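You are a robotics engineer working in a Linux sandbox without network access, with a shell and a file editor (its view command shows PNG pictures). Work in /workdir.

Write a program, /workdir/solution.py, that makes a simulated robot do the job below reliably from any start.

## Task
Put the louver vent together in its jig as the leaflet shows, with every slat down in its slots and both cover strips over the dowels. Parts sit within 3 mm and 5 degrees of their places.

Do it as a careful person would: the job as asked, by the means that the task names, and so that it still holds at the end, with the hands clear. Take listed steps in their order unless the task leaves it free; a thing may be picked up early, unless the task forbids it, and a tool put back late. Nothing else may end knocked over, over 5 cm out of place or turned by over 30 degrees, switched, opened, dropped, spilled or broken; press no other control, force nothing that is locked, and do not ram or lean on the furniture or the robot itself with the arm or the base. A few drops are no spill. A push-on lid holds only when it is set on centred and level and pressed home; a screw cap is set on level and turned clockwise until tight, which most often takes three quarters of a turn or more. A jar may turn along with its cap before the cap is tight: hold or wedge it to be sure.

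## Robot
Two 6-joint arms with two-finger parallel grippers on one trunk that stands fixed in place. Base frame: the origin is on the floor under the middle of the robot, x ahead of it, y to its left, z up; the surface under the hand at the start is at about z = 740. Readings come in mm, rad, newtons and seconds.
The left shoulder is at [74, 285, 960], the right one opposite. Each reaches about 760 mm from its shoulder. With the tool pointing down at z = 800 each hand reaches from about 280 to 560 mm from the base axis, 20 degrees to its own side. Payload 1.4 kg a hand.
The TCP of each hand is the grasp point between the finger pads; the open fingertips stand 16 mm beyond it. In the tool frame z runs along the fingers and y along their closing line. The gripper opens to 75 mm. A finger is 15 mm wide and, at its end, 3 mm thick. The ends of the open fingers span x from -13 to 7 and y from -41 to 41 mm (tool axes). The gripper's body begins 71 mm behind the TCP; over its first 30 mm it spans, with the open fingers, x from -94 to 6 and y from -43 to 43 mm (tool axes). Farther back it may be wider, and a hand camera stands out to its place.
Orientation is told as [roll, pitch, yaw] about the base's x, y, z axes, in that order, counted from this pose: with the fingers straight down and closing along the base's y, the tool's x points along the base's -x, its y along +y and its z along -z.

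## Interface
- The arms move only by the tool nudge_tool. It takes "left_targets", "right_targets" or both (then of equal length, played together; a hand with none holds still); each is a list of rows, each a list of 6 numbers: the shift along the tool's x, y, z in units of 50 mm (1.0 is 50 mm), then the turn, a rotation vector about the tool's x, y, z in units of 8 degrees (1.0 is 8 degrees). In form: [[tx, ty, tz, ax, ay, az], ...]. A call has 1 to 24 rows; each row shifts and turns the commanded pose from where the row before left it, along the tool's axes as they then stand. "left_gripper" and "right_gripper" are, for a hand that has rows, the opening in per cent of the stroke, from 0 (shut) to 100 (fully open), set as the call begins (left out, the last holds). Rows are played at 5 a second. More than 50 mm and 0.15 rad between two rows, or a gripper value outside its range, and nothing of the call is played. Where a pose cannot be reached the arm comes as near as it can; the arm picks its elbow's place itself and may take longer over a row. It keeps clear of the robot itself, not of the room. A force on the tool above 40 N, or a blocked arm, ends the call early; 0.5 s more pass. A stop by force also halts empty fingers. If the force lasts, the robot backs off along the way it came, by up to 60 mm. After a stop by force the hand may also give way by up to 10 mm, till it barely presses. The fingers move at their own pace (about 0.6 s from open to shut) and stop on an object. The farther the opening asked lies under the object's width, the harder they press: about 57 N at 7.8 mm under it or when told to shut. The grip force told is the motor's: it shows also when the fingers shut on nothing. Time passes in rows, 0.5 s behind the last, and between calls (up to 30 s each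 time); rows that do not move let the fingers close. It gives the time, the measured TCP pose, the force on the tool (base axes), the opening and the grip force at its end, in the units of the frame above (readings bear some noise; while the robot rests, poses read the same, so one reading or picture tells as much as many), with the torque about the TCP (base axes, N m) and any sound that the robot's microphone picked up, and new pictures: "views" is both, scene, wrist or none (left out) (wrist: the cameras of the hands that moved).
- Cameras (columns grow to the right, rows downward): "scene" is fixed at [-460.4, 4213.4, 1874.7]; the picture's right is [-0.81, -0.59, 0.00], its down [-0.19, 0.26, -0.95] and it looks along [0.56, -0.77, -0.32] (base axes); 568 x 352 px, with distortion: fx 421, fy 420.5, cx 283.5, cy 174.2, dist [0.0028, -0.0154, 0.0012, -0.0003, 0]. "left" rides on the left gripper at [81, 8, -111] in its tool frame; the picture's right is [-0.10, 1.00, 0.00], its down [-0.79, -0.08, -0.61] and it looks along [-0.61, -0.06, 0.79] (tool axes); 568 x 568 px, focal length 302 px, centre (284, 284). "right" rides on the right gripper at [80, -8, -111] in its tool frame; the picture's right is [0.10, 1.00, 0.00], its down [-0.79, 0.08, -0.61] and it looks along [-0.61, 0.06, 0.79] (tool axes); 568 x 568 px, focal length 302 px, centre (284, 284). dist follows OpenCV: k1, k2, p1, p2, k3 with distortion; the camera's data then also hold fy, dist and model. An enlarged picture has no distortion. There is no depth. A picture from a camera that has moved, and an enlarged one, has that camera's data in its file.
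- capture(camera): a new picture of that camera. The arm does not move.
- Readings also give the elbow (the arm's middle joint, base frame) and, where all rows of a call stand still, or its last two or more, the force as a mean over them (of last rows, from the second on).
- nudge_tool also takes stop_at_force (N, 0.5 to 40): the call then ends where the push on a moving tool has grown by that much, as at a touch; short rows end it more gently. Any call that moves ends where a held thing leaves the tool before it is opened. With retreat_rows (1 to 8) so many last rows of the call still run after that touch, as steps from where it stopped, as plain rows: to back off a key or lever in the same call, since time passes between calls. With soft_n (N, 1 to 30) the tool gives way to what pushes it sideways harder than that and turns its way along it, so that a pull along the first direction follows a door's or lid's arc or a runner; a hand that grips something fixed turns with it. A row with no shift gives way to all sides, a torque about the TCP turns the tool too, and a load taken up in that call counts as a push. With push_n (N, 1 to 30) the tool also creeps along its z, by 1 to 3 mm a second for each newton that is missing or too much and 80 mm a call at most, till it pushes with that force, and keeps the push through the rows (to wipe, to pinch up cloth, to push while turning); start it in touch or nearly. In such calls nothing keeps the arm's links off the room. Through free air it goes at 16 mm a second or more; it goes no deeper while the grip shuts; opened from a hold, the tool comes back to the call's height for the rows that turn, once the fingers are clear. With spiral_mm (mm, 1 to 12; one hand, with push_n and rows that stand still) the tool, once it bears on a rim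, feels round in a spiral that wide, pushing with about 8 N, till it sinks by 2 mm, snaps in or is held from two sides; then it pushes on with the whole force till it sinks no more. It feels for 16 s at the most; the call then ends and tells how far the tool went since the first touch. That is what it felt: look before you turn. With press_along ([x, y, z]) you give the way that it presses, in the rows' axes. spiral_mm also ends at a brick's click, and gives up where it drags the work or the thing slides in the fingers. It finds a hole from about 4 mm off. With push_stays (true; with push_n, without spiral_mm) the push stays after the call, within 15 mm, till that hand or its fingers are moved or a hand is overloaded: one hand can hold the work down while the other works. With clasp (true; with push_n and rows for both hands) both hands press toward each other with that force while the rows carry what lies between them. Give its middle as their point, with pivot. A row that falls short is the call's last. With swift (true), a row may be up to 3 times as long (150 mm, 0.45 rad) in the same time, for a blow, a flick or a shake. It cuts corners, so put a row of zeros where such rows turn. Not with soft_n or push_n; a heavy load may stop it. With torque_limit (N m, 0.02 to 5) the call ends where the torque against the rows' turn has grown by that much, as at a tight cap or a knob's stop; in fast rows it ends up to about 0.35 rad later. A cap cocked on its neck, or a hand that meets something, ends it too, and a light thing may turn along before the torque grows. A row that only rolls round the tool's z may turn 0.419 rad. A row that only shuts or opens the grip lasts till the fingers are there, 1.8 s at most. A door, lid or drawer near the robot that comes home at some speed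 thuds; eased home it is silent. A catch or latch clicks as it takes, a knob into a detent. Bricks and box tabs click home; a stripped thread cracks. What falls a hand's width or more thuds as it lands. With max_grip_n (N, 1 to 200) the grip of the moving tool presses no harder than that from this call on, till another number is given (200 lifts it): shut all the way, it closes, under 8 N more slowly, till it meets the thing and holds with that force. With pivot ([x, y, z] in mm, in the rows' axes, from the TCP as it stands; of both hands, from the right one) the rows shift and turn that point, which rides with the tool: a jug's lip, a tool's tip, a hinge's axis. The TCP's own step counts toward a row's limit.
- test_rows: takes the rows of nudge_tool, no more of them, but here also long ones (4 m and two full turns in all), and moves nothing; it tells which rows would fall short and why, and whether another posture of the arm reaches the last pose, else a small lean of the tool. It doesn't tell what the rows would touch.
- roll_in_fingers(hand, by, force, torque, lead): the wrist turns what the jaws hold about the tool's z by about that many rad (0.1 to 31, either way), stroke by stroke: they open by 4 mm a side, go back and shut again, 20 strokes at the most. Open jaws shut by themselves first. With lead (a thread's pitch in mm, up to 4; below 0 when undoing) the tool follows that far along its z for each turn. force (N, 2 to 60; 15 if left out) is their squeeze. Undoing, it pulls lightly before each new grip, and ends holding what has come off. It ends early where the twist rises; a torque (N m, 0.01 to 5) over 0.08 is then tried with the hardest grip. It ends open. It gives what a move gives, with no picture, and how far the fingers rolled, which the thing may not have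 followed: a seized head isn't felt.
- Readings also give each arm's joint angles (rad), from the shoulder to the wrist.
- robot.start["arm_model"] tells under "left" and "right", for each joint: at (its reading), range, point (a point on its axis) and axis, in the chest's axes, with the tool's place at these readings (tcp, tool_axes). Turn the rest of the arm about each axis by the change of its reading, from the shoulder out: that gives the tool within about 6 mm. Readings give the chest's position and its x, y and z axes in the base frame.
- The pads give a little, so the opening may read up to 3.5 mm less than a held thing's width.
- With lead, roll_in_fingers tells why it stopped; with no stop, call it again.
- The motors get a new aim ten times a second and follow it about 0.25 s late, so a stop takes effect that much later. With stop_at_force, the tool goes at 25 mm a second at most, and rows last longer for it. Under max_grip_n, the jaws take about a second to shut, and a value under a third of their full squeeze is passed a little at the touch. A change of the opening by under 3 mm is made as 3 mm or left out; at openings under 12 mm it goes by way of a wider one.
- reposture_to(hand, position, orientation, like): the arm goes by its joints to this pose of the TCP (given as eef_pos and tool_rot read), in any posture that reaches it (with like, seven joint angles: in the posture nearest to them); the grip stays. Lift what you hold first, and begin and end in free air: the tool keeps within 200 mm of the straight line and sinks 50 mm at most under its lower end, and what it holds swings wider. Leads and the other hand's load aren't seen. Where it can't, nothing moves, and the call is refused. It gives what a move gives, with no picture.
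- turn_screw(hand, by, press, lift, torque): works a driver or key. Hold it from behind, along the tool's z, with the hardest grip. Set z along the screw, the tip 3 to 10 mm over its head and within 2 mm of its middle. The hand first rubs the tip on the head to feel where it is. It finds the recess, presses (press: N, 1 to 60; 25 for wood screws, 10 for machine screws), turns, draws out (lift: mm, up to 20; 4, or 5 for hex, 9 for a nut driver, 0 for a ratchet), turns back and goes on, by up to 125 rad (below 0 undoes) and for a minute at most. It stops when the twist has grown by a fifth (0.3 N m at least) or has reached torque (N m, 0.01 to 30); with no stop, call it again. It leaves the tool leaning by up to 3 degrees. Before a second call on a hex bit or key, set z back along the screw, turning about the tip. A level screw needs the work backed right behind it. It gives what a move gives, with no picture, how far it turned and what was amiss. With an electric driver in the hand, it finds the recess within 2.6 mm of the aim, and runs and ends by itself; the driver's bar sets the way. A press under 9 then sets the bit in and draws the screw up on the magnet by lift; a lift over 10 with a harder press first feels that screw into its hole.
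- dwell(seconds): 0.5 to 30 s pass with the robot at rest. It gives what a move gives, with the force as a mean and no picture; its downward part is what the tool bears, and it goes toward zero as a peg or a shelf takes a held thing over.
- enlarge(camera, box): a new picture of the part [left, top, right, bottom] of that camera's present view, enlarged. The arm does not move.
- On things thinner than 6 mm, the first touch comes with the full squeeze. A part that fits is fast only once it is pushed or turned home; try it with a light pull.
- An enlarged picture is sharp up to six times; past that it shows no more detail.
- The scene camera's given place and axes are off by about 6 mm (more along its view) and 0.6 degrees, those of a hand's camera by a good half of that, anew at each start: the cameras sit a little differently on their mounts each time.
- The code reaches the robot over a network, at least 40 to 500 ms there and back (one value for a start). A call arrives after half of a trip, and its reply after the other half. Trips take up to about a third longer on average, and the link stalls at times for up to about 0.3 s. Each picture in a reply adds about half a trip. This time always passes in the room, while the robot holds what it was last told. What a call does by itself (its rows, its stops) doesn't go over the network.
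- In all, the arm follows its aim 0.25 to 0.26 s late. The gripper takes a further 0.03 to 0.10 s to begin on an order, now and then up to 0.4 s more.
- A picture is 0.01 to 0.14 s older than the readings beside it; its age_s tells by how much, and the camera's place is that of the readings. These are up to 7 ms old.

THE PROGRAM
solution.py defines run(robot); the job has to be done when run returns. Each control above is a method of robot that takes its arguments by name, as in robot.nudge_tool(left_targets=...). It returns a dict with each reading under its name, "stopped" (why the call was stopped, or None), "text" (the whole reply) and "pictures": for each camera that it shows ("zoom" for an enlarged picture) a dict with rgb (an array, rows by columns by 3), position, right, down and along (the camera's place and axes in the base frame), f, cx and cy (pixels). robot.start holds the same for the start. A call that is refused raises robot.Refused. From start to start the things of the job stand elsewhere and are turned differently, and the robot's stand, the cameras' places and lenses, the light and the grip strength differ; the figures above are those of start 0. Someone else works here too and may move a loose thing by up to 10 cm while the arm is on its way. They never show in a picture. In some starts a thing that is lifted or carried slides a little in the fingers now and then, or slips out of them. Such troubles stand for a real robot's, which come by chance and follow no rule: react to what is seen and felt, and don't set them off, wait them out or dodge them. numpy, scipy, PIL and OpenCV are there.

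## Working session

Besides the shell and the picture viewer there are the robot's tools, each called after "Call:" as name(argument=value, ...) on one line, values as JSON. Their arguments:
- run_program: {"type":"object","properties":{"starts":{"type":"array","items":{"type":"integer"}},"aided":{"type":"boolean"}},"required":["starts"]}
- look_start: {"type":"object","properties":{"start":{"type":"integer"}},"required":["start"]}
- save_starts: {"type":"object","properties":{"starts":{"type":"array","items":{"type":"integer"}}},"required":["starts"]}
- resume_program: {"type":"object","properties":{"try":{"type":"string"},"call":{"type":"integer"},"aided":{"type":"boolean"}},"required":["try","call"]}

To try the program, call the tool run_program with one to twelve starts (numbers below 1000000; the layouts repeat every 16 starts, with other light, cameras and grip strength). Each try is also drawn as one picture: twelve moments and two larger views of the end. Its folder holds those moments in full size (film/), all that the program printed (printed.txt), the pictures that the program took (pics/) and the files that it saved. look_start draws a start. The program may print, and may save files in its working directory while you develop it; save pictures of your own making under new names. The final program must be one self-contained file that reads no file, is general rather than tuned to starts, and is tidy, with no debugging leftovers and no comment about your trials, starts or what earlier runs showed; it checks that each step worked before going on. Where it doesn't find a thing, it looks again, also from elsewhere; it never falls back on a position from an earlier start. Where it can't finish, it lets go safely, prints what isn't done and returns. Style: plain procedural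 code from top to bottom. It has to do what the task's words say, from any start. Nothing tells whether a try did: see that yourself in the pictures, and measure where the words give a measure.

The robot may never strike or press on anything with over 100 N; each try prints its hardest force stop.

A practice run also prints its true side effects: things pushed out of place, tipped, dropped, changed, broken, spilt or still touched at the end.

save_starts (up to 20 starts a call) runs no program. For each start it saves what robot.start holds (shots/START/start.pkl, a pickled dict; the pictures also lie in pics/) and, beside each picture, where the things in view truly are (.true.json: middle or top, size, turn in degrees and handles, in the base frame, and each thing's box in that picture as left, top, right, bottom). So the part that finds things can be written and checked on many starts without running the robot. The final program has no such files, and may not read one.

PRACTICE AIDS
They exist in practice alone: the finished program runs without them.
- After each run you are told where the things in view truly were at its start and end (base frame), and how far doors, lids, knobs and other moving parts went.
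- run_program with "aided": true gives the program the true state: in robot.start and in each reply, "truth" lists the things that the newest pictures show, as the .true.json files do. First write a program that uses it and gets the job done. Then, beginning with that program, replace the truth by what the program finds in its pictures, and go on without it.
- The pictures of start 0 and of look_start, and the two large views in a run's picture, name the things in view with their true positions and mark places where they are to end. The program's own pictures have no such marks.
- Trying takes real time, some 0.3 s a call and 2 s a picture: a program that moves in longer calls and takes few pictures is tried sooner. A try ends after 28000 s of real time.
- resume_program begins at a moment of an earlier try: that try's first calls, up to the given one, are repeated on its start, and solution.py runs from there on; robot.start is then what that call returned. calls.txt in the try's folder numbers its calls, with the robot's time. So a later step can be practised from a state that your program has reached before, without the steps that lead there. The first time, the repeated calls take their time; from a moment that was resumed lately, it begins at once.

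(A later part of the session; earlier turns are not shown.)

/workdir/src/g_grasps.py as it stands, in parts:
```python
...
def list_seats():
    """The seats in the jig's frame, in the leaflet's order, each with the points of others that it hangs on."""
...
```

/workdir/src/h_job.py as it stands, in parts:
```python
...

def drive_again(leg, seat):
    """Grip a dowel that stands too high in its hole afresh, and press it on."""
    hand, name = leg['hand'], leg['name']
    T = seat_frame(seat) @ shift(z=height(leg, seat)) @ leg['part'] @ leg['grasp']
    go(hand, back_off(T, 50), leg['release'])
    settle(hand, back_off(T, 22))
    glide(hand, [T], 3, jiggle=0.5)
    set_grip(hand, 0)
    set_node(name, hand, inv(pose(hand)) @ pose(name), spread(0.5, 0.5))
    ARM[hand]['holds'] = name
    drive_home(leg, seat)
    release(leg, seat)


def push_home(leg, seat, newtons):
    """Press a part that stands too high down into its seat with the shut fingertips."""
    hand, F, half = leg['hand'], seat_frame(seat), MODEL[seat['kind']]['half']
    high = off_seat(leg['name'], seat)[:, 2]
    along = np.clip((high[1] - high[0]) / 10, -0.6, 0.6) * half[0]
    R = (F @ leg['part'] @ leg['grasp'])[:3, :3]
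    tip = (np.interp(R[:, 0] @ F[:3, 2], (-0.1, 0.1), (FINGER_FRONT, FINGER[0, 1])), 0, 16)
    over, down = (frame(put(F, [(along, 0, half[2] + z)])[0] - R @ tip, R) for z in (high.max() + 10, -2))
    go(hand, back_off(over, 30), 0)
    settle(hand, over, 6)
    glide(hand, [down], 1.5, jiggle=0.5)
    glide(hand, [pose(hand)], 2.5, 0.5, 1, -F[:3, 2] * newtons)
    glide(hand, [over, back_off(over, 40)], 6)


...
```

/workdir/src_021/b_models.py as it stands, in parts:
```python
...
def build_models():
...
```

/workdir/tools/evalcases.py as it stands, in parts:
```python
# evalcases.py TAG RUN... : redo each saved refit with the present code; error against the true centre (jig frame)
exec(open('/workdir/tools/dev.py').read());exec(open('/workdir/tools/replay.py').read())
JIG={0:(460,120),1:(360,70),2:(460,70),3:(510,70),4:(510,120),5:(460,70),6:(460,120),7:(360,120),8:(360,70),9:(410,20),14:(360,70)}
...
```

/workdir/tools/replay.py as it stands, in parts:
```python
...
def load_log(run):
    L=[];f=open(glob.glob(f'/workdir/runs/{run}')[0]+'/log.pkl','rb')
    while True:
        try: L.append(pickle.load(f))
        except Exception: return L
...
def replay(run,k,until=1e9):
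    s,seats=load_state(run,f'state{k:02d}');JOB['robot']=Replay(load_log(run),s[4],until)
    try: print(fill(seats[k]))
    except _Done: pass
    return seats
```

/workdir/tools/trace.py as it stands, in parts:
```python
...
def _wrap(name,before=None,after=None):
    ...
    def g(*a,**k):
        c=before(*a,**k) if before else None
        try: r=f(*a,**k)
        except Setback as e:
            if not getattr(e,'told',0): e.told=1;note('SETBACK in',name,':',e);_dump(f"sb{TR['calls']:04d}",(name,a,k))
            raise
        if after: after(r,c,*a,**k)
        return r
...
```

Call:
run_program(starts=[208,210,211,212,214,215,217,218,219,220,221,223], aided=true)

```text
start 208: the program ran to its end; ended at 2392 s after 990 calls; force stops 0; side effects: none; picture: runs/022_start208/film.png
truly, at the start (base frame, mm): slotted stile middle [470.0, 347.0, 759.0], turned 6.0 degrees; short rail middle [579.0, -222.0, 759.0], turned -93.0 degrees; cover strip middle [470.0, 503.0, 746.0], turned 0.0 degrees; slotted stile middle [518.0, 438.0, 759.0], turned -3.0 degrees; short rail middle [713.0, -287.0, 759.0], turned 75.0 degrees; cover strip middle [543.0, 595.0, 746.0], turned -9.0 degrees; louver slat middle [311.0, -199.0, 766.0], turned -179.0 degrees; louver slat middle [339.0, -195.0, 766.0], turned -179.0 degrees; louver slat middle [367.0, -192.0, 766.0], turned -179.0 degrees; louver slat middle [395.0, -189.0, 766.0], turned -179.0 degrees; louver slat middle [423.0, -186.0, 766.0], turned -179.0 degrees; louver slat middle [450.0, -182.0, 766.0], turned -179.0 degrees; louver slat middle [478.0, -179.0, 766.0], turned -179.0 degrees; louver slat middle [506.0, -176.0, 766.0], turned -179.0 degrees; dowel middle [350.0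, -348.0, 774.0], turned -123.0 degrees; dowel middle [388.0, -373.0, 774.0], turned -123.0 degrees
truly, at the end (base frame, mm): slotted stile middle [358.0, 120.0, 771.0], turned -90.0 degrees; short rail middle [460.0, 270.0, 771.0], turned 0.0 degrees; cover strip middle [561.0, 120.0, 796.0], turned -90.0 degrees; slotted stile middle [561.0, 121.0, 771.0], turned -90.0 degrees; short rail middle [460.0, -29.0, 771.0], turned 0.0 degrees; cover strip middle [359.0, 120.0, 796.0], turned -90.0 degrees; louver slat middle [461.0, 228.0, 772.0], turned -90.0 degrees; louver slat middle [459.0, 197.0, 772.0], turned -90.0 degrees; louver slat middle [460.0, 167.0, 772.0], turned -90.0 degrees; louver slat middle [459.0, 136.0, 772.0], turned -90.0 degrees; louver slat middle [459.0, 106.0, 772.0], turned -90.0 degrees; louver slat middle [459.0, 75.0, 772.0], turned -90.0 degrees; louver slat middle [460.0, 45.0, 772.0], turned -90.0 degrees; louver slat middle [459.0, 14.0, 772.0], turned -90.0 degrees; dowel middle [359.0, -29.0, 781.0], turned 75.0 degrees; dowel middle [561.0, -29.0, 781.0], turned -89.0 degrees
seated 18

start 210: the program ran to its end; ended at 2486 s after 974 calls; force stops 0; side effects: none; picture: runs/022_start210/film.png
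truly, at the start (base frame, mm): slotted stile middle [521.0, 289.0, 759.0], turned 174.0 degrees; short rail middle [554.0, -245.0, 759.0], turned -89.0 degrees; cover strip middle [462.0, 457.0, 746.0], turned 1.0 degrees; slotted stile middle [447.0, 382.0, 759.0], turned 2.0 degrees; short rail middle [630.0, -289.0, 759.0], turned 88.0 degrees; cover strip middle [493.0, 591.0, 746.0], turned -173.0 degrees; louver slat middle [305.0, -216.0, 766.0], turned 90.0 degrees; louver slat middle [333.0, -216.0, 766.0], turned 90.0 degrees; louver slat middle [361.0, -216.0, 766.0], turned 180.0 degrees; louver slat middle [389.0, -217.0, 766.0], turned 90.0 degrees; louver slat middle [417.0, -217.0, 766.0], turned 90.0 degrees; louver slat middle [445.0, -217.0, 766.0], turned 90.0 degrees; louver slat middle [473.0, -217.0, 766.0], turned 90.0 degrees; louver slat middle [501.0, -217.0, 766.0], turned 90.0 degrees; dowel middle [311.0, -413.0, 774.0], turned -91.0 degrees; dowel middle [356.0, -413.0, 774.0], turned -91.0 degrees
truly, at the end (base frame, mm): slotted stile middle [358.0, 70.0, 771.0], turned -90.0 degrees; short rail middle [459.0, -79.0, 771.0], turned 0.0 degrees; cover strip middle [358.0, 71.0, 796.0], turned -90.0 degrees; slotted stile middle [561.0, 70.0, 771.0], turned -90.0 degrees; short rail middle [460.0, 220.0, 771.0], turned 180.0 degrees; cover strip middle [560.0, 70.0, 796.0], turned 90.0 degrees; louver slat middle [460.0, 178.0, 772.0], turned -90.0 degrees; louver slat middle [459.0, 147.0, 772.0], turned -90.0 degrees; louver slat middle [459.0, 117.0, 772.0], turned -90.0 degrees; louver slat middle [459.0, 86.0, 772.0], turned -90.0 degrees; louver slat middle [461.0, 56.0, 772.0], turned -90.0 degrees; louver slat middle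 [459.0, 25.0, 772.0], turned -90.0 degrees; louver slat middle [460.0, -5.0, 772.0], turned -90.0 degrees; louver slat middle [459.0, -36.0, 772.0], turned -90.0 degrees; dowel middle [561.0, -78.0, 781.0], turned -75.0 degrees; dowel middle [358.0, -78.0, 781.0], turned -30.0 degrees
seated 18

start 211: the program ran to its end; ended at 2220 s after 907 calls; force stops 0; side effects: none; picture: runs/022_start211/film.png
truly, at the start (base frame, mm): slotted stile middle [510.0, 323.0, 759.0], turned 3.0 degrees; short rail middle [469.0, -478.0, 759.0], turned -2.0 degrees; cover strip middle [520.0, 453.0, 746.0], turned 0.0 degrees; slotted stile middle [506.0, 399.0, 759.0], turned -1.0 degrees; short rail middle [730.0, -306.0, 759.0], turned -146.0 degrees; cover strip middle [622.0, 582.0, 746.0], turned -163.0 degrees; louver slat middle [375.0, -218.0, 766.0], turned 90.0 degrees; louver slat middle [403.0, -219.0, 766.0], turned 179.0 degrees; louver slat middle [431.0, -220.0, 766.0], turned 90.0 degrees; louver slat middle [459.0, -221.0, 766.0], turned 90.0 degrees; louver slat middle [487.0, -221.0, 766.0], turned 90.0 degrees; louver slat middle [515.0, -222.0, 766.0], turned 90.0 degrees; louver slat middle [543.0, -223.0, 766.0], turned 90.0 degrees; louver slat middle [571.0, -224.0, 766.0], turned 90.0 degrees; dowel middle [417.0, -356.0, 774.0], turned -93.0 degrees; dowel middle [462.0, -358.0, 774.0], turned -93.0 degrees
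truly, at the end (base frame, mm): slotted stile middle [408.0, 71.0, 771.0], turned -90.0 degrees; short rail middle [510.0, -79.0, 771.0], turned 0.0 degrees; cover strip middle [610.0, 71.0, 796.0], turned -90.0 degrees; slotted stile middle [611.0, 70.0, 771.0], turned -90.0 degrees; short rail middle [509.0, 220.0, 771.0], turned 0.0 degrees; cover strip middle [408.0, 70.0, 796.0], turned 90.0 degrees; louver slat middle [511.0, 178.0, 772.0], turned -90.0 degrees; louver slat middle [511.0, 147.0, 772.0], turned -90.0 degrees; louver slat middle [510.0, 117.0, 772.0], turned -90.0 degrees; louver slat middle [509.0, 86.0, 772.0], turned -90.0 degrees; louver slat middle [510.0, 56.0, 772.0], turned -90.0 degrees; louver slat middle [509.0, 25.0, 772.0], turned -90.0 degrees; louver slat middle [510.0, -5.0, 772.0], turned -90.0 degrees; louver slat middle [510.0, -36.0, 772.0], turned -90.0 degrees; dowel middle [409.0, -79.0, 781.0], turned -44.0 degrees; dowel middle [611.0, -79.0, 782.0], turned -55.0 degrees
seated 18

start 212: the program ran to its end; ended at 3305 s after 1159 calls; force stops 0; side effects: none; picture: runs/022_start212/film.png
truly, at the start (base frame, mm): slotted stile middle [526.0, 349.0, 759.0], turned 0.0 degrees; short rail middle [709.0, -89.0, 759.0], turned 93.0 degrees; cover strip middle [635.0, 487.0, 746.0], turned 5.0 degrees; slotted stile middle [555.0, 412.0, 759.0], turned -3.0 degrees; short rail middle [544.0, -415.0, 759.0], turned 176.0 degrees; louver slat middle [351.0, -186.0, 766.0], turned 90.0 degrees; louver slat middle [379.0, -189.0, 766.0], turned 90.0 degrees; louver slat middle [407.0, -192.0, 766.0], turned 90.0 degrees; louver slat middle [435.0, -195.0, 766.0], turned 90.0 degrees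; louver slat middle [463.0, -198.0, 766.0], turned 90.0 degrees; louver slat middle [491.0, -201.0, 766.0], turned 90.0 degrees; louver slat middle [518.0, -203.0, 766.0], turned 90.0 degrees; louver slat middle [546.0, -206.0, 766.0], turned 90.0 degrees; dowel middle [360.0, -331.0, 774.0], turned -96.0 degrees; dowel middle [449.0, -341.0, 774.0], turned -96.0 degrees; dowel middle [494.0, -345.0, 774.0], turned -96.0 degrees
truly, at the end (base frame, mm): slotted stile middle [408.0, 121.0, 771.0], turned -90.0 degrees; short rail middle [510.0, -29.0, 771.0], turned 0.0 degrees; cover strip middle [408.0, 121.0, 796.0], turned -90.0 degrees; slotted stile middle [611.0, 121.0, 771.0], turned -90.0 degrees; cover strip middle [610.0, 121.0, 796.0], turned 90.0 degrees; louver slat middle [509.0, 197.0, 772.0], turned -90.0 degrees; louver slat middle [509.0, 167.0, 772.0], turned -90.0 degrees; louver slat middle [510.0, 136.0, 772.0], turned -90.0 degrees; louver slat middle [509.0, 106.0, 772.0], turned -90.0 degrees; louver slat middle [510.0, 75.0, 772.0], turned -90.0 degrees; louver slat middle [510.0, 45.0, 772.0], turned -90.0 degrees; louver slat middle [511.0, 14.0, 772.0], turned -90.0 degrees; dowel middle [409.0, -29.0, 781.0], turned -75.0 degrees; dowel middle [611.0, -29.0, 781.0], turned -150.0 degrees; dowel block middle [424.0, -338.0, 751.0], turned -96.0 degrees
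seated 18

start 214: the program ran to its end; ended at 2192 s after 880 calls; force stops 0; side effects: none; picture: runs/022_start214/film.png
truly, at the start (base frame, mm): slotted stile middle [520.0, 331.0, 759.0], turned 1.0 degrees; short rail middle [562.0, -225.0, 759.0], turned -90.0 degrees; cover strip middle [470.0, 494.0, 746.0], turned 1.0 degrees; slotted stile middle [530.0, 394.0, 759.0], turned -2.0 degrees; short rail middle [699.0, -230.0, 759.0], turned -121.0 degrees; cover strip middle [488.0, 583.0, 746.0], turned -11.0 degrees; louver slat middle [305.0, -203.0, 766.0], turned 0.0 degrees; louver slat middle [333.0, -201.0, 766.0], turned 90.0 degrees; louver slat middle [361.0, -199.0, 766.0], turned 90.0 degrees; louver slat middle [388.0, -197.0, 766.0], turned 0.0 degrees; louver slat middle [416.0, -195.0, 766.0], turned 0.0 degrees; louver slat middle [444.0, -193.0, 766.0], turned 90.0 degrees; louver slat middle [472.0, -192.0, 766.0], turned 0.0 degrees; louver slat middle [500.0, -190.0, 766.0], turned 0.0 degrees; dowel middle [310.0, -389.0, 774.0], turned -78.0 degrees; dowel middle [354.0, -380.0, 774.0], turned -78.0 degrees
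truly, at the end (base frame, mm): slotted stile middle [358.0, 121.0, 771.0], turned -90.0 degrees; short rail middle [460.0, -29.0, 771.0], turned -180.0 degrees; cover strip middle [561.0, 120.0, 796.0], turned -90.0 degrees; slotted stile middle [561.0, 120.0, 771.0], turned -90.0 degrees; short rail middle [460.0, 270.0, 771.0], turned 0.0 degrees; cover strip middle [358.0, 120.0, 796.0], turned -90.0 degrees; louver slat middle [460.0, 228.0, 772.0], turned -90.0 degrees; louver slat middle [459.0, 197.0, 772.0], turned -90.0 degrees; louver slat middle [460.0, 167.0, 772.0], turned -90.0 degrees; louver slat middle [460.0, 136.0, 772.0], turned -90.0 degrees; louver slat middle [460.0, 106.0, 772.0], turned -90.0 degrees; louver slat middle [460.0, 75.0, 772.0], turned -90.0 degrees; louver slat middle [461.0, 45.0, 772.0], turned -90.0 degrees; louver slat middle [460.0, 14.0, 772.0], turned -90.0 degrees; dowel middle [359.0, -29.0, 781.0], turned -15.0 degrees; dowel middle [561.0, -29.0, 781.0], turned -42.0 degrees
seated 18

start 215: the program ran to its end; ended at 2154 s after 892 calls; force stops 0; side effects: none; picture: runs/022_start215/film.png
truly, at the start (base frame, mm): slotted stile middle [402.0, 338.0, 759.0], turned 1.0 degrees; short rail middle [511.0, -151.0, 759.0], turned -99.0 degrees; cover strip middle [463.0, 649.0, 746.0], turned -174.0 degrees; slotted stile middle [394.0, 457.0, 759.0], turned 1.0 degrees; short rail middle [639.0, -154.0, 759.0], turned 77.0 degrees; cover strip middle [409.0, 551.0, 746.0], turned -174.0 degrees; louver slat middle [212.0, -199.0, 766.0], turned 179.0 degrees; louver slat middle [240.0, -201.0, 766.0], turned 178.0 degrees; louver slat middle [268.0, -202.0, 766.0], turned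 176.0 degrees; louver slat middle [296.0, -204.0, 766.0], turned 179.0 degrees; louver slat middle [324.0, -206.0, 766.0], turned 179.0 degrees; louver slat middle [352.0, -207.0, 766.0], turned 176.0 degrees; louver slat middle [380.0, -209.0, 766.0], turned 179.0 degrees; louver slat middle [408.0, -211.0, 766.0], turned 179.0 degrees; dowel middle [369.0, -403.0, 774.0], turned -64.0 degrees; dowel middle [409.0, -383.0, 774.0], turned -64.0 degrees
truly, at the end (base frame, mm): slotted stile middle [258.0, 121.0, 771.0], turned -90.0 degrees; short rail middle [360.0, 270.0, 771.0], turned 0.0 degrees; cover strip middle [258.0, 121.0, 796.0], turned 90.0 degrees; slotted stile middle [461.0, 120.0, 771.0], turned -90.0 degrees; short rail middle [359.0, -29.0, 771.0], turned 180.0 degrees; cover strip middle [460.0, 120.0, 796.0], turned 90.0 degrees; louver slat middle [359.0, 14.0, 772.0], turned -90.0 degrees; louver slat middle [359.0, 45.0, 772.0], turned -90.0 degrees; louver slat middle [359.0, 75.0, 772.0], turned -90.0 degrees; louver slat middle [359.0, 106.0, 772.0], turned -90.0 degrees; louver slat middle [360.0, 136.0, 772.0], turned -90.0 degrees; louver slat middle [360.0, 167.0, 772.0], turned -90.0 degrees; louver slat middle [360.0, 197.0, 772.0], turned -90.0 degrees; louver slat middle [360.0, 228.0, 772.0], turned -90.0 degrees; dowel middle [259.0, -28.0, 781.0], turned -28.0 degrees; dowel middle [460.0, -28.0, 781.0], turned -15.0 degrees
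seated 18

start 217: the program ran to its end; ended at 2010 s after 824 calls; force stops 0; side effects: none; picture: runs/022_start217/film.png
truly, at the start (base frame, mm): slotted stile middle [437.0, 255.0, 759.0], turned 0.0 degrees; short rail middle [416.0, -517.0, 759.0], turned -179.0 degrees; cover strip middle [465.0, 441.0, 746.0], turned -4.0 degrees; slotted stile middle [409.0, 325.0, 759.0], turned 0.0 degrees; short rail middle [654.0, -322.0, 759.0], turned 91.0 degrees; cover strip middle [518.0, 526.0, 746.0], turned 2.0 degrees; louver slat middle [250.0, -273.0, 766.0], turned 90.0 degrees; louver slat middle [278.0, -273.0, 766.0], turned 90.0 degrees; louver slat middle [306.0, -273.0, 766.0], turned 90.0 degrees; louver slat middle [334.0, -273.0, 766.0], turned 90.0 degrees; louver slat middle [362.0, -273.0, 766.0], turned 90.0 degrees; louver slat middle [390.0, -273.0, 766.0], turned 90.0 degrees; louver slat middle [418.0, -273.0, 766.0], turned 90.0 degrees; louver slat middle [446.0, -274.0, 766.0], turned 90.0 degrees; dowel middle [354.0, -446.0, 774.0], turned -78.0 degrees; dowel middle [398.0, -437.0, 774.0], turned -78.0 degrees
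truly, at the end (base frame, mm): slotted stile middle [308.0, 21.0, 771.0], turned -90.0 degrees; short rail middle [409.0, 170.0, 771.0], turned 180.0 degrees; cover strip middle [510.0, 20.0, 796.0], turned -90.0 degrees; slotted stile middle [511.0, 20.0, 771.0], turned -90.0 degrees; short rail middle [409.0, -129.0, 771.0], turned 0.0 degrees; cover strip middle [308.0, 20.0, 796.0], turned -90.0 degrees; louver slat middle [409.0, -86.0, 772.0], turned -90.0 degrees; louver slat middle [410.0, -55.0, 772.0], turned -90.0 degrees; louver slat middle [409.0, -25.0, 772.0], turned -90.0 degrees; louver slat middle [409.0, 6.0, 772.0], turned -90.0 degrees; louver slat middle [409.0, 36.0, 772.0], turned -90.0 degrees; louver slat middle [410.0, 67.0, 772.0], turned -90.0 degrees; louver slat middle [410.0, 97.0, 772.0], turned -90.0 degrees; louver slat middle [410.0, 128.0, 772.0], turned -90.0 degrees; dowel middle [511.0, -129.0, 781.0], turned 136.0 degrees; dowel middle [308.0, -129.0, 781.0], turned -14.0 degrees
seated 18

start 218: the program ran to its end; ended at 2156 s after 948 calls; force stops 0; side effects: none; picture: runs/022_start218/film.png
truly, at the start (base frame, mm): slotted stile middle [537.0, 358.0, 759.0], turned -3.0 degrees; short rail middle [616.0, -233.0, 759.0], turned -94.0 degrees; cover strip middle [536.0, 512.0, 746.0], turned -1.0 degrees; slotted stile middle [529.0, 447.0, 759.0], turned 0.0 degrees; short rail middle [788.0, -321.0, 759.0], turned -51.0 degrees; cover strip middle [575.0, 600.0, 746.0], turned -2.0 degrees; louver slat middle [358.0, -195.0, 766.0], turned 178.0 degrees; louver slat middle [386.0, -197.0, 766.0], turned 176.0 degrees; louver slat middle [414.0, -199.0, 766.0], turned 176.0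 degrees; louver slat middle [442.0, -201.0, 766.0], turned 178.0 degrees; louver slat middle [470.0, -203.0, 766.0], turned 178.0 degrees; louver slat middle [498.0, -205.0, 766.0], turned 176.0 degrees; louver slat middle [526.0, -207.0, 766.0], turned 178.0 degrees; louver slat middle [554.0, -209.0, 766.0], turned 178.0 degrees; dowel middle [371.0, -351.0, 774.0], turned -86.0 degrees; dowel middle [416.0, -348.0, 774.0], turned -86.0 degrees
truly, at the end (base frame, mm): slotted stile middle [409.0, 121.0, 771.0], turned -90.0 degrees; short rail middle [509.0, 270.0, 771.0], turned 0.0 degrees; cover strip middle [408.0, 120.0, 796.0], turned -90.0 degrees; slotted stile middle [611.0, 121.0, 771.0], turned -90.0 degrees; short rail middle [509.0, -29.0, 771.0], turned 0.0 degrees; cover strip middle [611.0, 121.0, 796.0], turned -90.0 degrees; louver slat middle [509.0, 228.0, 772.0], turned -90.0 degrees; louver slat middle [509.0, 197.0, 772.0], turned -90.0 degrees; louver slat middle [509.0, 167.0, 772.0], turned -90.0 degrees; louver slat middle [510.0, 136.0, 772.0], turned -90.0 degrees; louver slat middle [510.0, 106.0, 772.0], turned -90.0 degrees; louver slat middle [509.0, 75.0, 772.0], turned -90.0 degrees; louver slat middle [509.0, 45.0, 772.0], turned -90.0 degrees; louver slat middle [509.0, 14.0, 772.0], turned -90.0 degrees; dowel middle [408.0, -28.0, 781.0], turned -15.0 degrees; dowel middle [611.0, -28.0, 781.0], turned -45.0 degrees
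seated 18

start 219: the program ran to its end; ended at 2090 s after 818 calls; force stops 0; side effects: none; picture: runs/022_start219/film.png
truly, at the start (base frame, mm): slotted stile middle [416.0, 300.0, 759.0], turned 2.0 degrees; short rail middle [636.0, -193.0, 759.0], turned -90.0 degrees; cover strip middle [426.0, 448.0, 746.0], turned 2.0 degrees; slotted stile middle [453.0, 378.0, 759.0], turned 5.0 degrees; short rail middle [515.0, -253.0, 759.0], turned -91.0 degrees; cover strip middle [536.0, 577.0, 746.0], turned -27.0 degrees; louver slat middle [264.0, -221.0, 766.0], turned 90.0 degrees; louver slat middle [292.0, -222.0, 766.0], turned 90.0 degrees; louver slat middle [320.0, -223.0, 766.0], turned 90.0 degrees; louver slat middle [348.0, -224.0, 766.0], turned 90.0 degrees; louver slat middle [376.0, -225.0, 766.0], turned 90.0 degrees; louver slat middle [404.0, -226.0, 766.0], turned 90.0 degrees; louver slat middle [432.0, -227.0, 766.0], turned 90.0 degrees; louver slat middle [460.0, -228.0, 766.0], turned 90.0 degrees; dowel middle [356.0, -414.0, 774.0], turned -97.0 degrees; dowel middle [400.0, -419.0, 774.0], turned -97.0 degrees
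truly, at the end (base frame, mm): slotted stile middle [308.0, 70.0, 771.0], turned -90.0 degrees; short rail middle [410.0, -79.0, 771.0], turned 0.0 degrees; cover strip middle [510.0, 70.0, 796.0], turned -90.0 degrees; slotted stile middle [511.0, 71.0, 771.0], turned -90.0 degrees; short rail middle [410.0, 220.0, 771.0], turned 0.0 degrees; cover strip middle [308.0, 69.0, 796.0], turned -90.0 degrees; louver slat middle [410.0, -36.0, 772.0], turned -90.0 degrees; louver slat middle [409.0, -6.0, 772.0], turned -90.0 degrees; louver slat middle [409.0, 25.0, 772.0], turned -90.0 degrees; louver slat middle [410.0, 55.0, 772.0], turned -90.0 degrees; louver slat middle [409.0, 86.0, 772.0], turned -90.0 degrees; louver slat middle [409.0, 116.0, 772.0], turned -90.0 degrees; louver slat middle [410.0, 147.0, 772.0], turned -90.0 degrees; louver slat middle [410.0, 177.0, 772.0], turned -90.0 degrees; dowel middle [511.0, -79.0, 781.0], turned 0.0 degrees; dowel middle [309.0, -79.0, 781.0], turned 134.0 degrees
seated 18

start 220: the program ran to its end; ended at 2217 s after 845 calls; force stops 0; side effects: none; picture: runs/022_start220/film.png
truly, at the start (base frame, mm): slotted stile middle [387.0, 343.0, 759.0], turned -3.0 degrees; short rail middle [355.0, -423.0, 759.0], turned 176.0 degrees; cover strip middle [356.0, 502.0, 746.0], turned 1.0 degrees; slotted stile middle [399.0, 425.0, 759.0], turned 0.0 degrees; short rail middle [523.0, -299.0, 759.0], turned -95.0 degrees; cover strip middle [423.0, 619.0, 746.0], turned -172.0 degrees; louver slat middle [227.0, -202.0, 766.0], turned 178.0 degrees; louver slat middle [255.0, -199.0, 766.0], turned 178.0 degrees; louver slat middle [283.0, -196.0, 766.0], turned 178.0 degrees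; louver slat middle [311.0, -193.0, 766.0], turned 178.0 degrees; louver slat middle [339.0, -190.0, 766.0], turned 178.0 degrees; louver slat middle [367.0, -187.0, 766.0], turned 178.0 degrees; louver slat middle [394.0, -184.0, 766.0], turned 178.0 degrees; louver slat middle [422.0, -181.0, 766.0], turned 178.0 degrees; dowel middle [265.0, -360.0, 774.0], turned -85.0 degrees; dowel middle [310.0, -356.0, 774.0], turned -85.0 degrees
truly, at the end (base frame, mm): slotted stile middle [258.0, 120.0, 771.0], turned -90.0 degrees; short rail middle [360.0, -29.0, 771.0], turned 180.0 degrees; cover strip middle [459.0, 120.0, 796.0], turned -90.0 degrees; slotted stile middle [461.0, 121.0, 771.0], turned -90.0 degrees; short rail middle [359.0, 270.0, 771.0], turned 0.0 degrees; cover strip middle [258.0, 121.0, 796.0], turned 90.0 degrees; louver slat middle [360.0, 14.0, 772.0], turned -90.0 degrees; louver slat middle [360.0, 45.0, 772.0], turned -90.0 degrees; louver slat middle [360.0, 75.0, 772.0], turned -90.0 degrees; louver slat middle [359.0, 106.0, 772.0], turned -90.0 degrees; louver slat middle [359.0, 136.0, 772.0], turned -90.0 degrees; louver slat middle [359.0, 167.0, 772.0], turned -90.0 degrees; louver slat middle [360.0, 197.0, 772.0], turned -90.0 degrees; louver slat middle [360.0, 228.0, 772.0], turned -90.0 degrees; dowel middle [259.0, -29.0, 781.0], turned 45.0 degrees; dowel middle [460.0, -29.0, 781.0], turned 166.0 degrees
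seated 18

start 221: the program ran to its end; ended at 2436 s after 1012 calls; force stops 0; side effects: none; picture: runs/022_start221/film.png
truly, at the start (base frame, mm): slotted stile middle [546.0, 346.0, 759.0], turned -3.0 degrees; short rail middle [606.0, -193.0, 759.0], turned -92.0 degrees; cover strip middle [569.0, 505.0, 746.0], turned 4.0 degrees; slotted stile middle [533.0, 430.0, 759.0], turned -4.0 degrees; short rail middle [687.0, -204.0, 759.0], turned 97.0 degrees; cover strip middle [570.0, 579.0, 746.0], turned 4.0 degrees; louver slat middle [349.0, -180.0, 766.0], turned 178.0 degrees; louver slat middle [377.0, -181.0, 766.0], turned 178.0 degrees; louver slat middle [405.0, -181.0, 766.0], turned 176.0 degrees; louver slat middle [433.0, -182.0, 766.0], turned 178.0 degrees; louver slat middle [461.0, -183.0, 766.0], turned 178.0 degrees; louver slat middle [488.0, -184.0, 766.0], turned 176.0 degrees; louver slat middle [516.0, -185.0, 766.0], turned 178.0 degrees; louver slat middle [544.0, -186.0, 766.0], turned 178.0 degrees; dowel middle [425.0, -411.0, 774.0], turned -72.0 degrees; dowel middle [468.0, -396.0, 774.0], turned -72.0 degrees
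truly, at the end (base frame, mm): slotted stile middle [409.0, 121.0, 771.0], turned -90.0 degrees; short rail middle [510.0, -29.0, 771.0], turned -180.0 degrees; cover strip middle [611.0, 120.0, 796.0], turned -90.0 degrees; slotted stile middle [611.0, 121.0, 771.0], turned -90.0 degrees; short rail middle [510.0, 270.0, 771.0], turned -180.0 degrees; cover strip middle [408.0, 120.0, 796.0], turned -90.0 degrees; louver slat middle [510.0, 228.0, 772.0], turned -90.0 degrees; louver slat middle [510.0, 197.0, 772.0], turned -90.0 degrees; louver slat middle [509.0, 167.0, 772.0], turned -90.0 degrees; louver slat middle [510.0, 136.0, 772.0], turned -90.0 degrees; louver slat middle [509.0, 106.0, 772.0], turned -90.0 degrees; louver slat middle [509.0, 75.0, 772.0], turned -90.0 degrees; louver slat middle [510.0, 45.0, 772.0], turned -90.0 degrees; louver slat middle [511.0, 14.0, 772.0], turned -90.0 degrees; dowel middle [409.0, -29.0, 781.0], turned 122.0 degrees; dowel middle [611.0, -29.0, 781.0], turned -30.0 degrees
seated 18

start 223: the program ran to its end; ended at 2600 s after 948 calls; force stops 0; side effects: none; picture: runs/022_start223/film.png
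truly, at the start (base frame, mm): slotted stile middle [366.0, 361.0, 759.0], turned 1.0 degrees; short rail middle [497.0, -257.0, 759.0], turned -77.0 degrees; cover strip middle [367.0, 510.0, 746.0], turned -178.0 degrees; slotted stile middle [368.0, 432.0, 759.0], turned -1.0 degrees; short rail middle [683.0, -227.0, 759.0], turned -100.0 degrees; cover strip middle [359.0, 579.0, 746.0], turned -3.0 degrees; louver slat middle [203.0, -201.0, 766.0], turned -48.0 degrees; louver slat middle [231.0, -198.0, 766.0], turned -14.0 degrees; louver slat middle [259.0, -196.0, 766.0], turned -14.0 degrees; louver slat middle [286.0, -194.0, 766.0], turned -48.0 degrees; louver slat middle [314.0, -192.0, 766.0], turned -48.0 degrees; louver slat middle [342.0, -190.0, 766.0], turned -14.0 degrees; louver slat middle [370.0, -188.0, 766.0], turned -48.0 degrees; louver slat middle [398.0, -186.0, 766.0], turned -48.0 degrees; dowel middle [264.0, -372.0, 774.0], turned -103.0 degrees; dowel middle [308.0, -382.0, 774.0], turned -103.0 degrees
truly, at the end (base frame, mm): slotted stile middle [258.0, 121.0, 771.0], turned -90.0 degrees; short rail middle [360.0, 270.0, 771.0], turned -180.0 degrees; cover strip middle [460.0, 120.0, 796.0], turned 90.0 degrees; slotted stile middle [461.0, 121.0, 771.0], turned -90.0 degrees; short rail middle [360.0, -29.0, 771.0], turned 0.0 degrees; cover strip middle [258.0, 120.0, 796.0], turned -90.0 degrees; louver slat middle [360.0, 14.0, 772.0], turned -90.0 degrees; louver slat middle [360.0, 45.0, 772.0], turned -90.0 degrees; louver slat middle [359.0, 75.0, 772.0], turned -90.0 degrees; louver slat middle [359.0, 106.0, 772.0], turned -90.0 degrees; louver slat middle [359.0, 136.0, 772.0], turned -90.0 degrees; louver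 slat middle [360.0, 167.0, 772.0], turned -90.0 degrees; louver slat middle [359.0, 197.0, 772.0], turned -90.0 degrees; louver slat middle [359.0, 228.0, 772.0], turned -90.0 degrees; dowel middle [258.0, 269.0, 781.0], turned 5.0 degrees; dowel middle [259.0, -29.0, 781.0], turned 32.0 degrees
seated 18
```

```bash
cd /workdir; cp -r src src_022; cat > tools/sum.py <<'E'
# sum.py RUNPREFIX : setbacks per run and the true end poses against the nominal ones
exec(open('/workdir/tools/dev.py').read()); exec(open('/workdir/tools/replay.py').read())
import re
for d in sorted(glob.glob(f'/workdir/runs/{sys.argv[1]}*')):
    run=os.path.basename(d);T=open(d+'/trace.txt').read().split('\n')
    ev=[re.sub(r'\s+',' ',l.replace('SETBACK in ','').replace('the ',''))[:60] for l in T if 'SETBACK' in l or 'push_home' in l or 'drive_again' in l or 'search' in l or 'DROP' in l or 'Traceback' in l]
    print(run[4:],[l for l in T if 'END' in l][-1:],'legs',sum('LEG' in l for l in T));print('    ','; '.join(ev))
    L=load_log(run)
    if not L[0][2].get('truth'): continue
    jig=[t['centre'] for _,_,q in L for t in q.get('truth') or [] if 'jig' in t['name']][-1]
    build_models();seats=list_seats();worst=[]
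    for s in seats:
        want=s['frame'][:3,3]+(jig[0],jig[1],740);kind=s['kind'].split()[-1]
        for _,_,q in L[::-1]:
            c=[t for t in q.get('truth') or [] if t['name'].endswith(kind) and np.linalg.norm(np.subtract(t['centre'],want))<14]
            if c: worst.append((round(float(np.linalg.norm(c[0]['centre']-want)),1),s['title']));break
        else: worst.append((99,s['title']))
    print('     worst',sorted(worst)[-2:])
E
python3 tools/sum.py 022
```

```text
start208 ['[990] END 18 t=2854 cpu=89 rss=449'] legs 42
     [293] glide : arm was stopped; [295] glide : arm was stopped; [310] drive_again []; [323] glide : arm was stopped; [338] drive_again []; [345] glide : arm was stopped; [361] drive_again []Traceback (most recent call last):
  File "/workdir/tools/sum.py", line 10, in <module>
    jig=[t['centre'] for _,_,q in L for t in q.get('truth') or [] if 'jig' in t['name']][-1]
        ~~~~~~~~~~~~~~~~~~~~~~~~~~~~~~~~~~~~~~~~~~~~~~~~~~~~~~~~~~~~~~~~~~~~~~~~~~~~~~~~^^^^
IndexError: list index out of range
```

View /workdir/runs/022_start212/film.png

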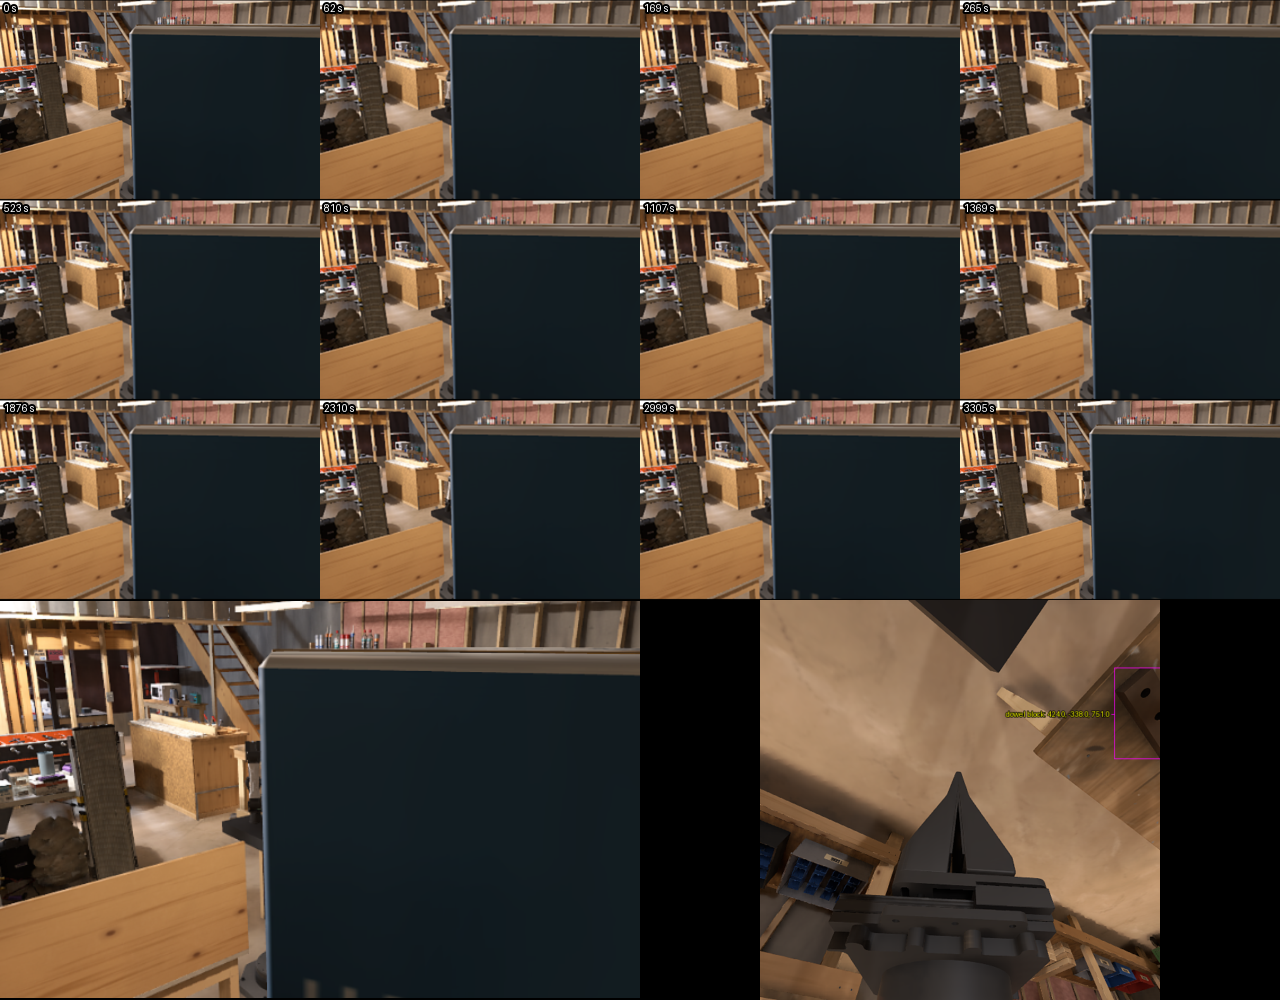

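```bash
cd /workdir; cat tools/sum.py; ls; ls runs 2>/dev/null | tail -5; wc -l src/*
```

```text
# sum.py RUNPREFIX : setbacks per run and the true end poses against the nominal ones
exec(open('/workdir/tools/dev.py').read()); exec(open('/workdir/tools/replay.py').read())
import re
for d in sorted(glob.glob(f'/workdir/runs/{sys.argv[1]}*')):
    run=os.path.basename(d);T=open(d+'/trace.txt').read().split('\n')
    ev=[re.sub(r'\s+',' ',l.replace('SETBACK in ','').replace('the ',''))[:60] for l in T if 'SETBACK' in l or 'push_home' in l or 'drive_again' in l or 'search' in l or 'DROP' in l or 'Traceback' in l]
    print(run[4:],[l for l in T if 'END' in l][-1:],'legs',sum('LEG' in l for l in T));print('    ','; '.join(ev))
    L=load_log(run)
    if not L[0][2].get('truth'): continue
    jig=[t['centre'] for _,_,q in L for t in q.get('truth') or [] if 'jig' in t['name']][-1]
    build_models();seats=list_seats();worst=[]
    for s in seats:
        want=s['frame'][:3,3]+(jig[0],jig[1],740);kind=s['kind'].split()[-1]
        for _,_,q in L[::-1]:
            c=[t for t in q.get('truth') or [] if t['name'].endswith(kind) and np.linalg.norm(np.subtract(t['centre'],want))<14]
            if c: worst.append((round(float(np.linalg.norm(c[0]['centre']-want)),1),s['title']));break
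        else: worst.append((99,s['title']))
    print('     worst',sorted(worst)[-2:])
__pycache__
cases
pics
runs
shots
solution.py
src
src_020
src_021
src_022
start0
tools
view
022_start218
022_start219
022_start220
022_start221
022_start223
   211 src/a_head.py
   168 src/b_models.py
   145 src/c_filter.py
   605 src/d_vision.py
   297 src/e_motion.py
   151 src/f_views.py
   235 src/g_grasps.py
   448 src/h_job.py
  2260 total
```

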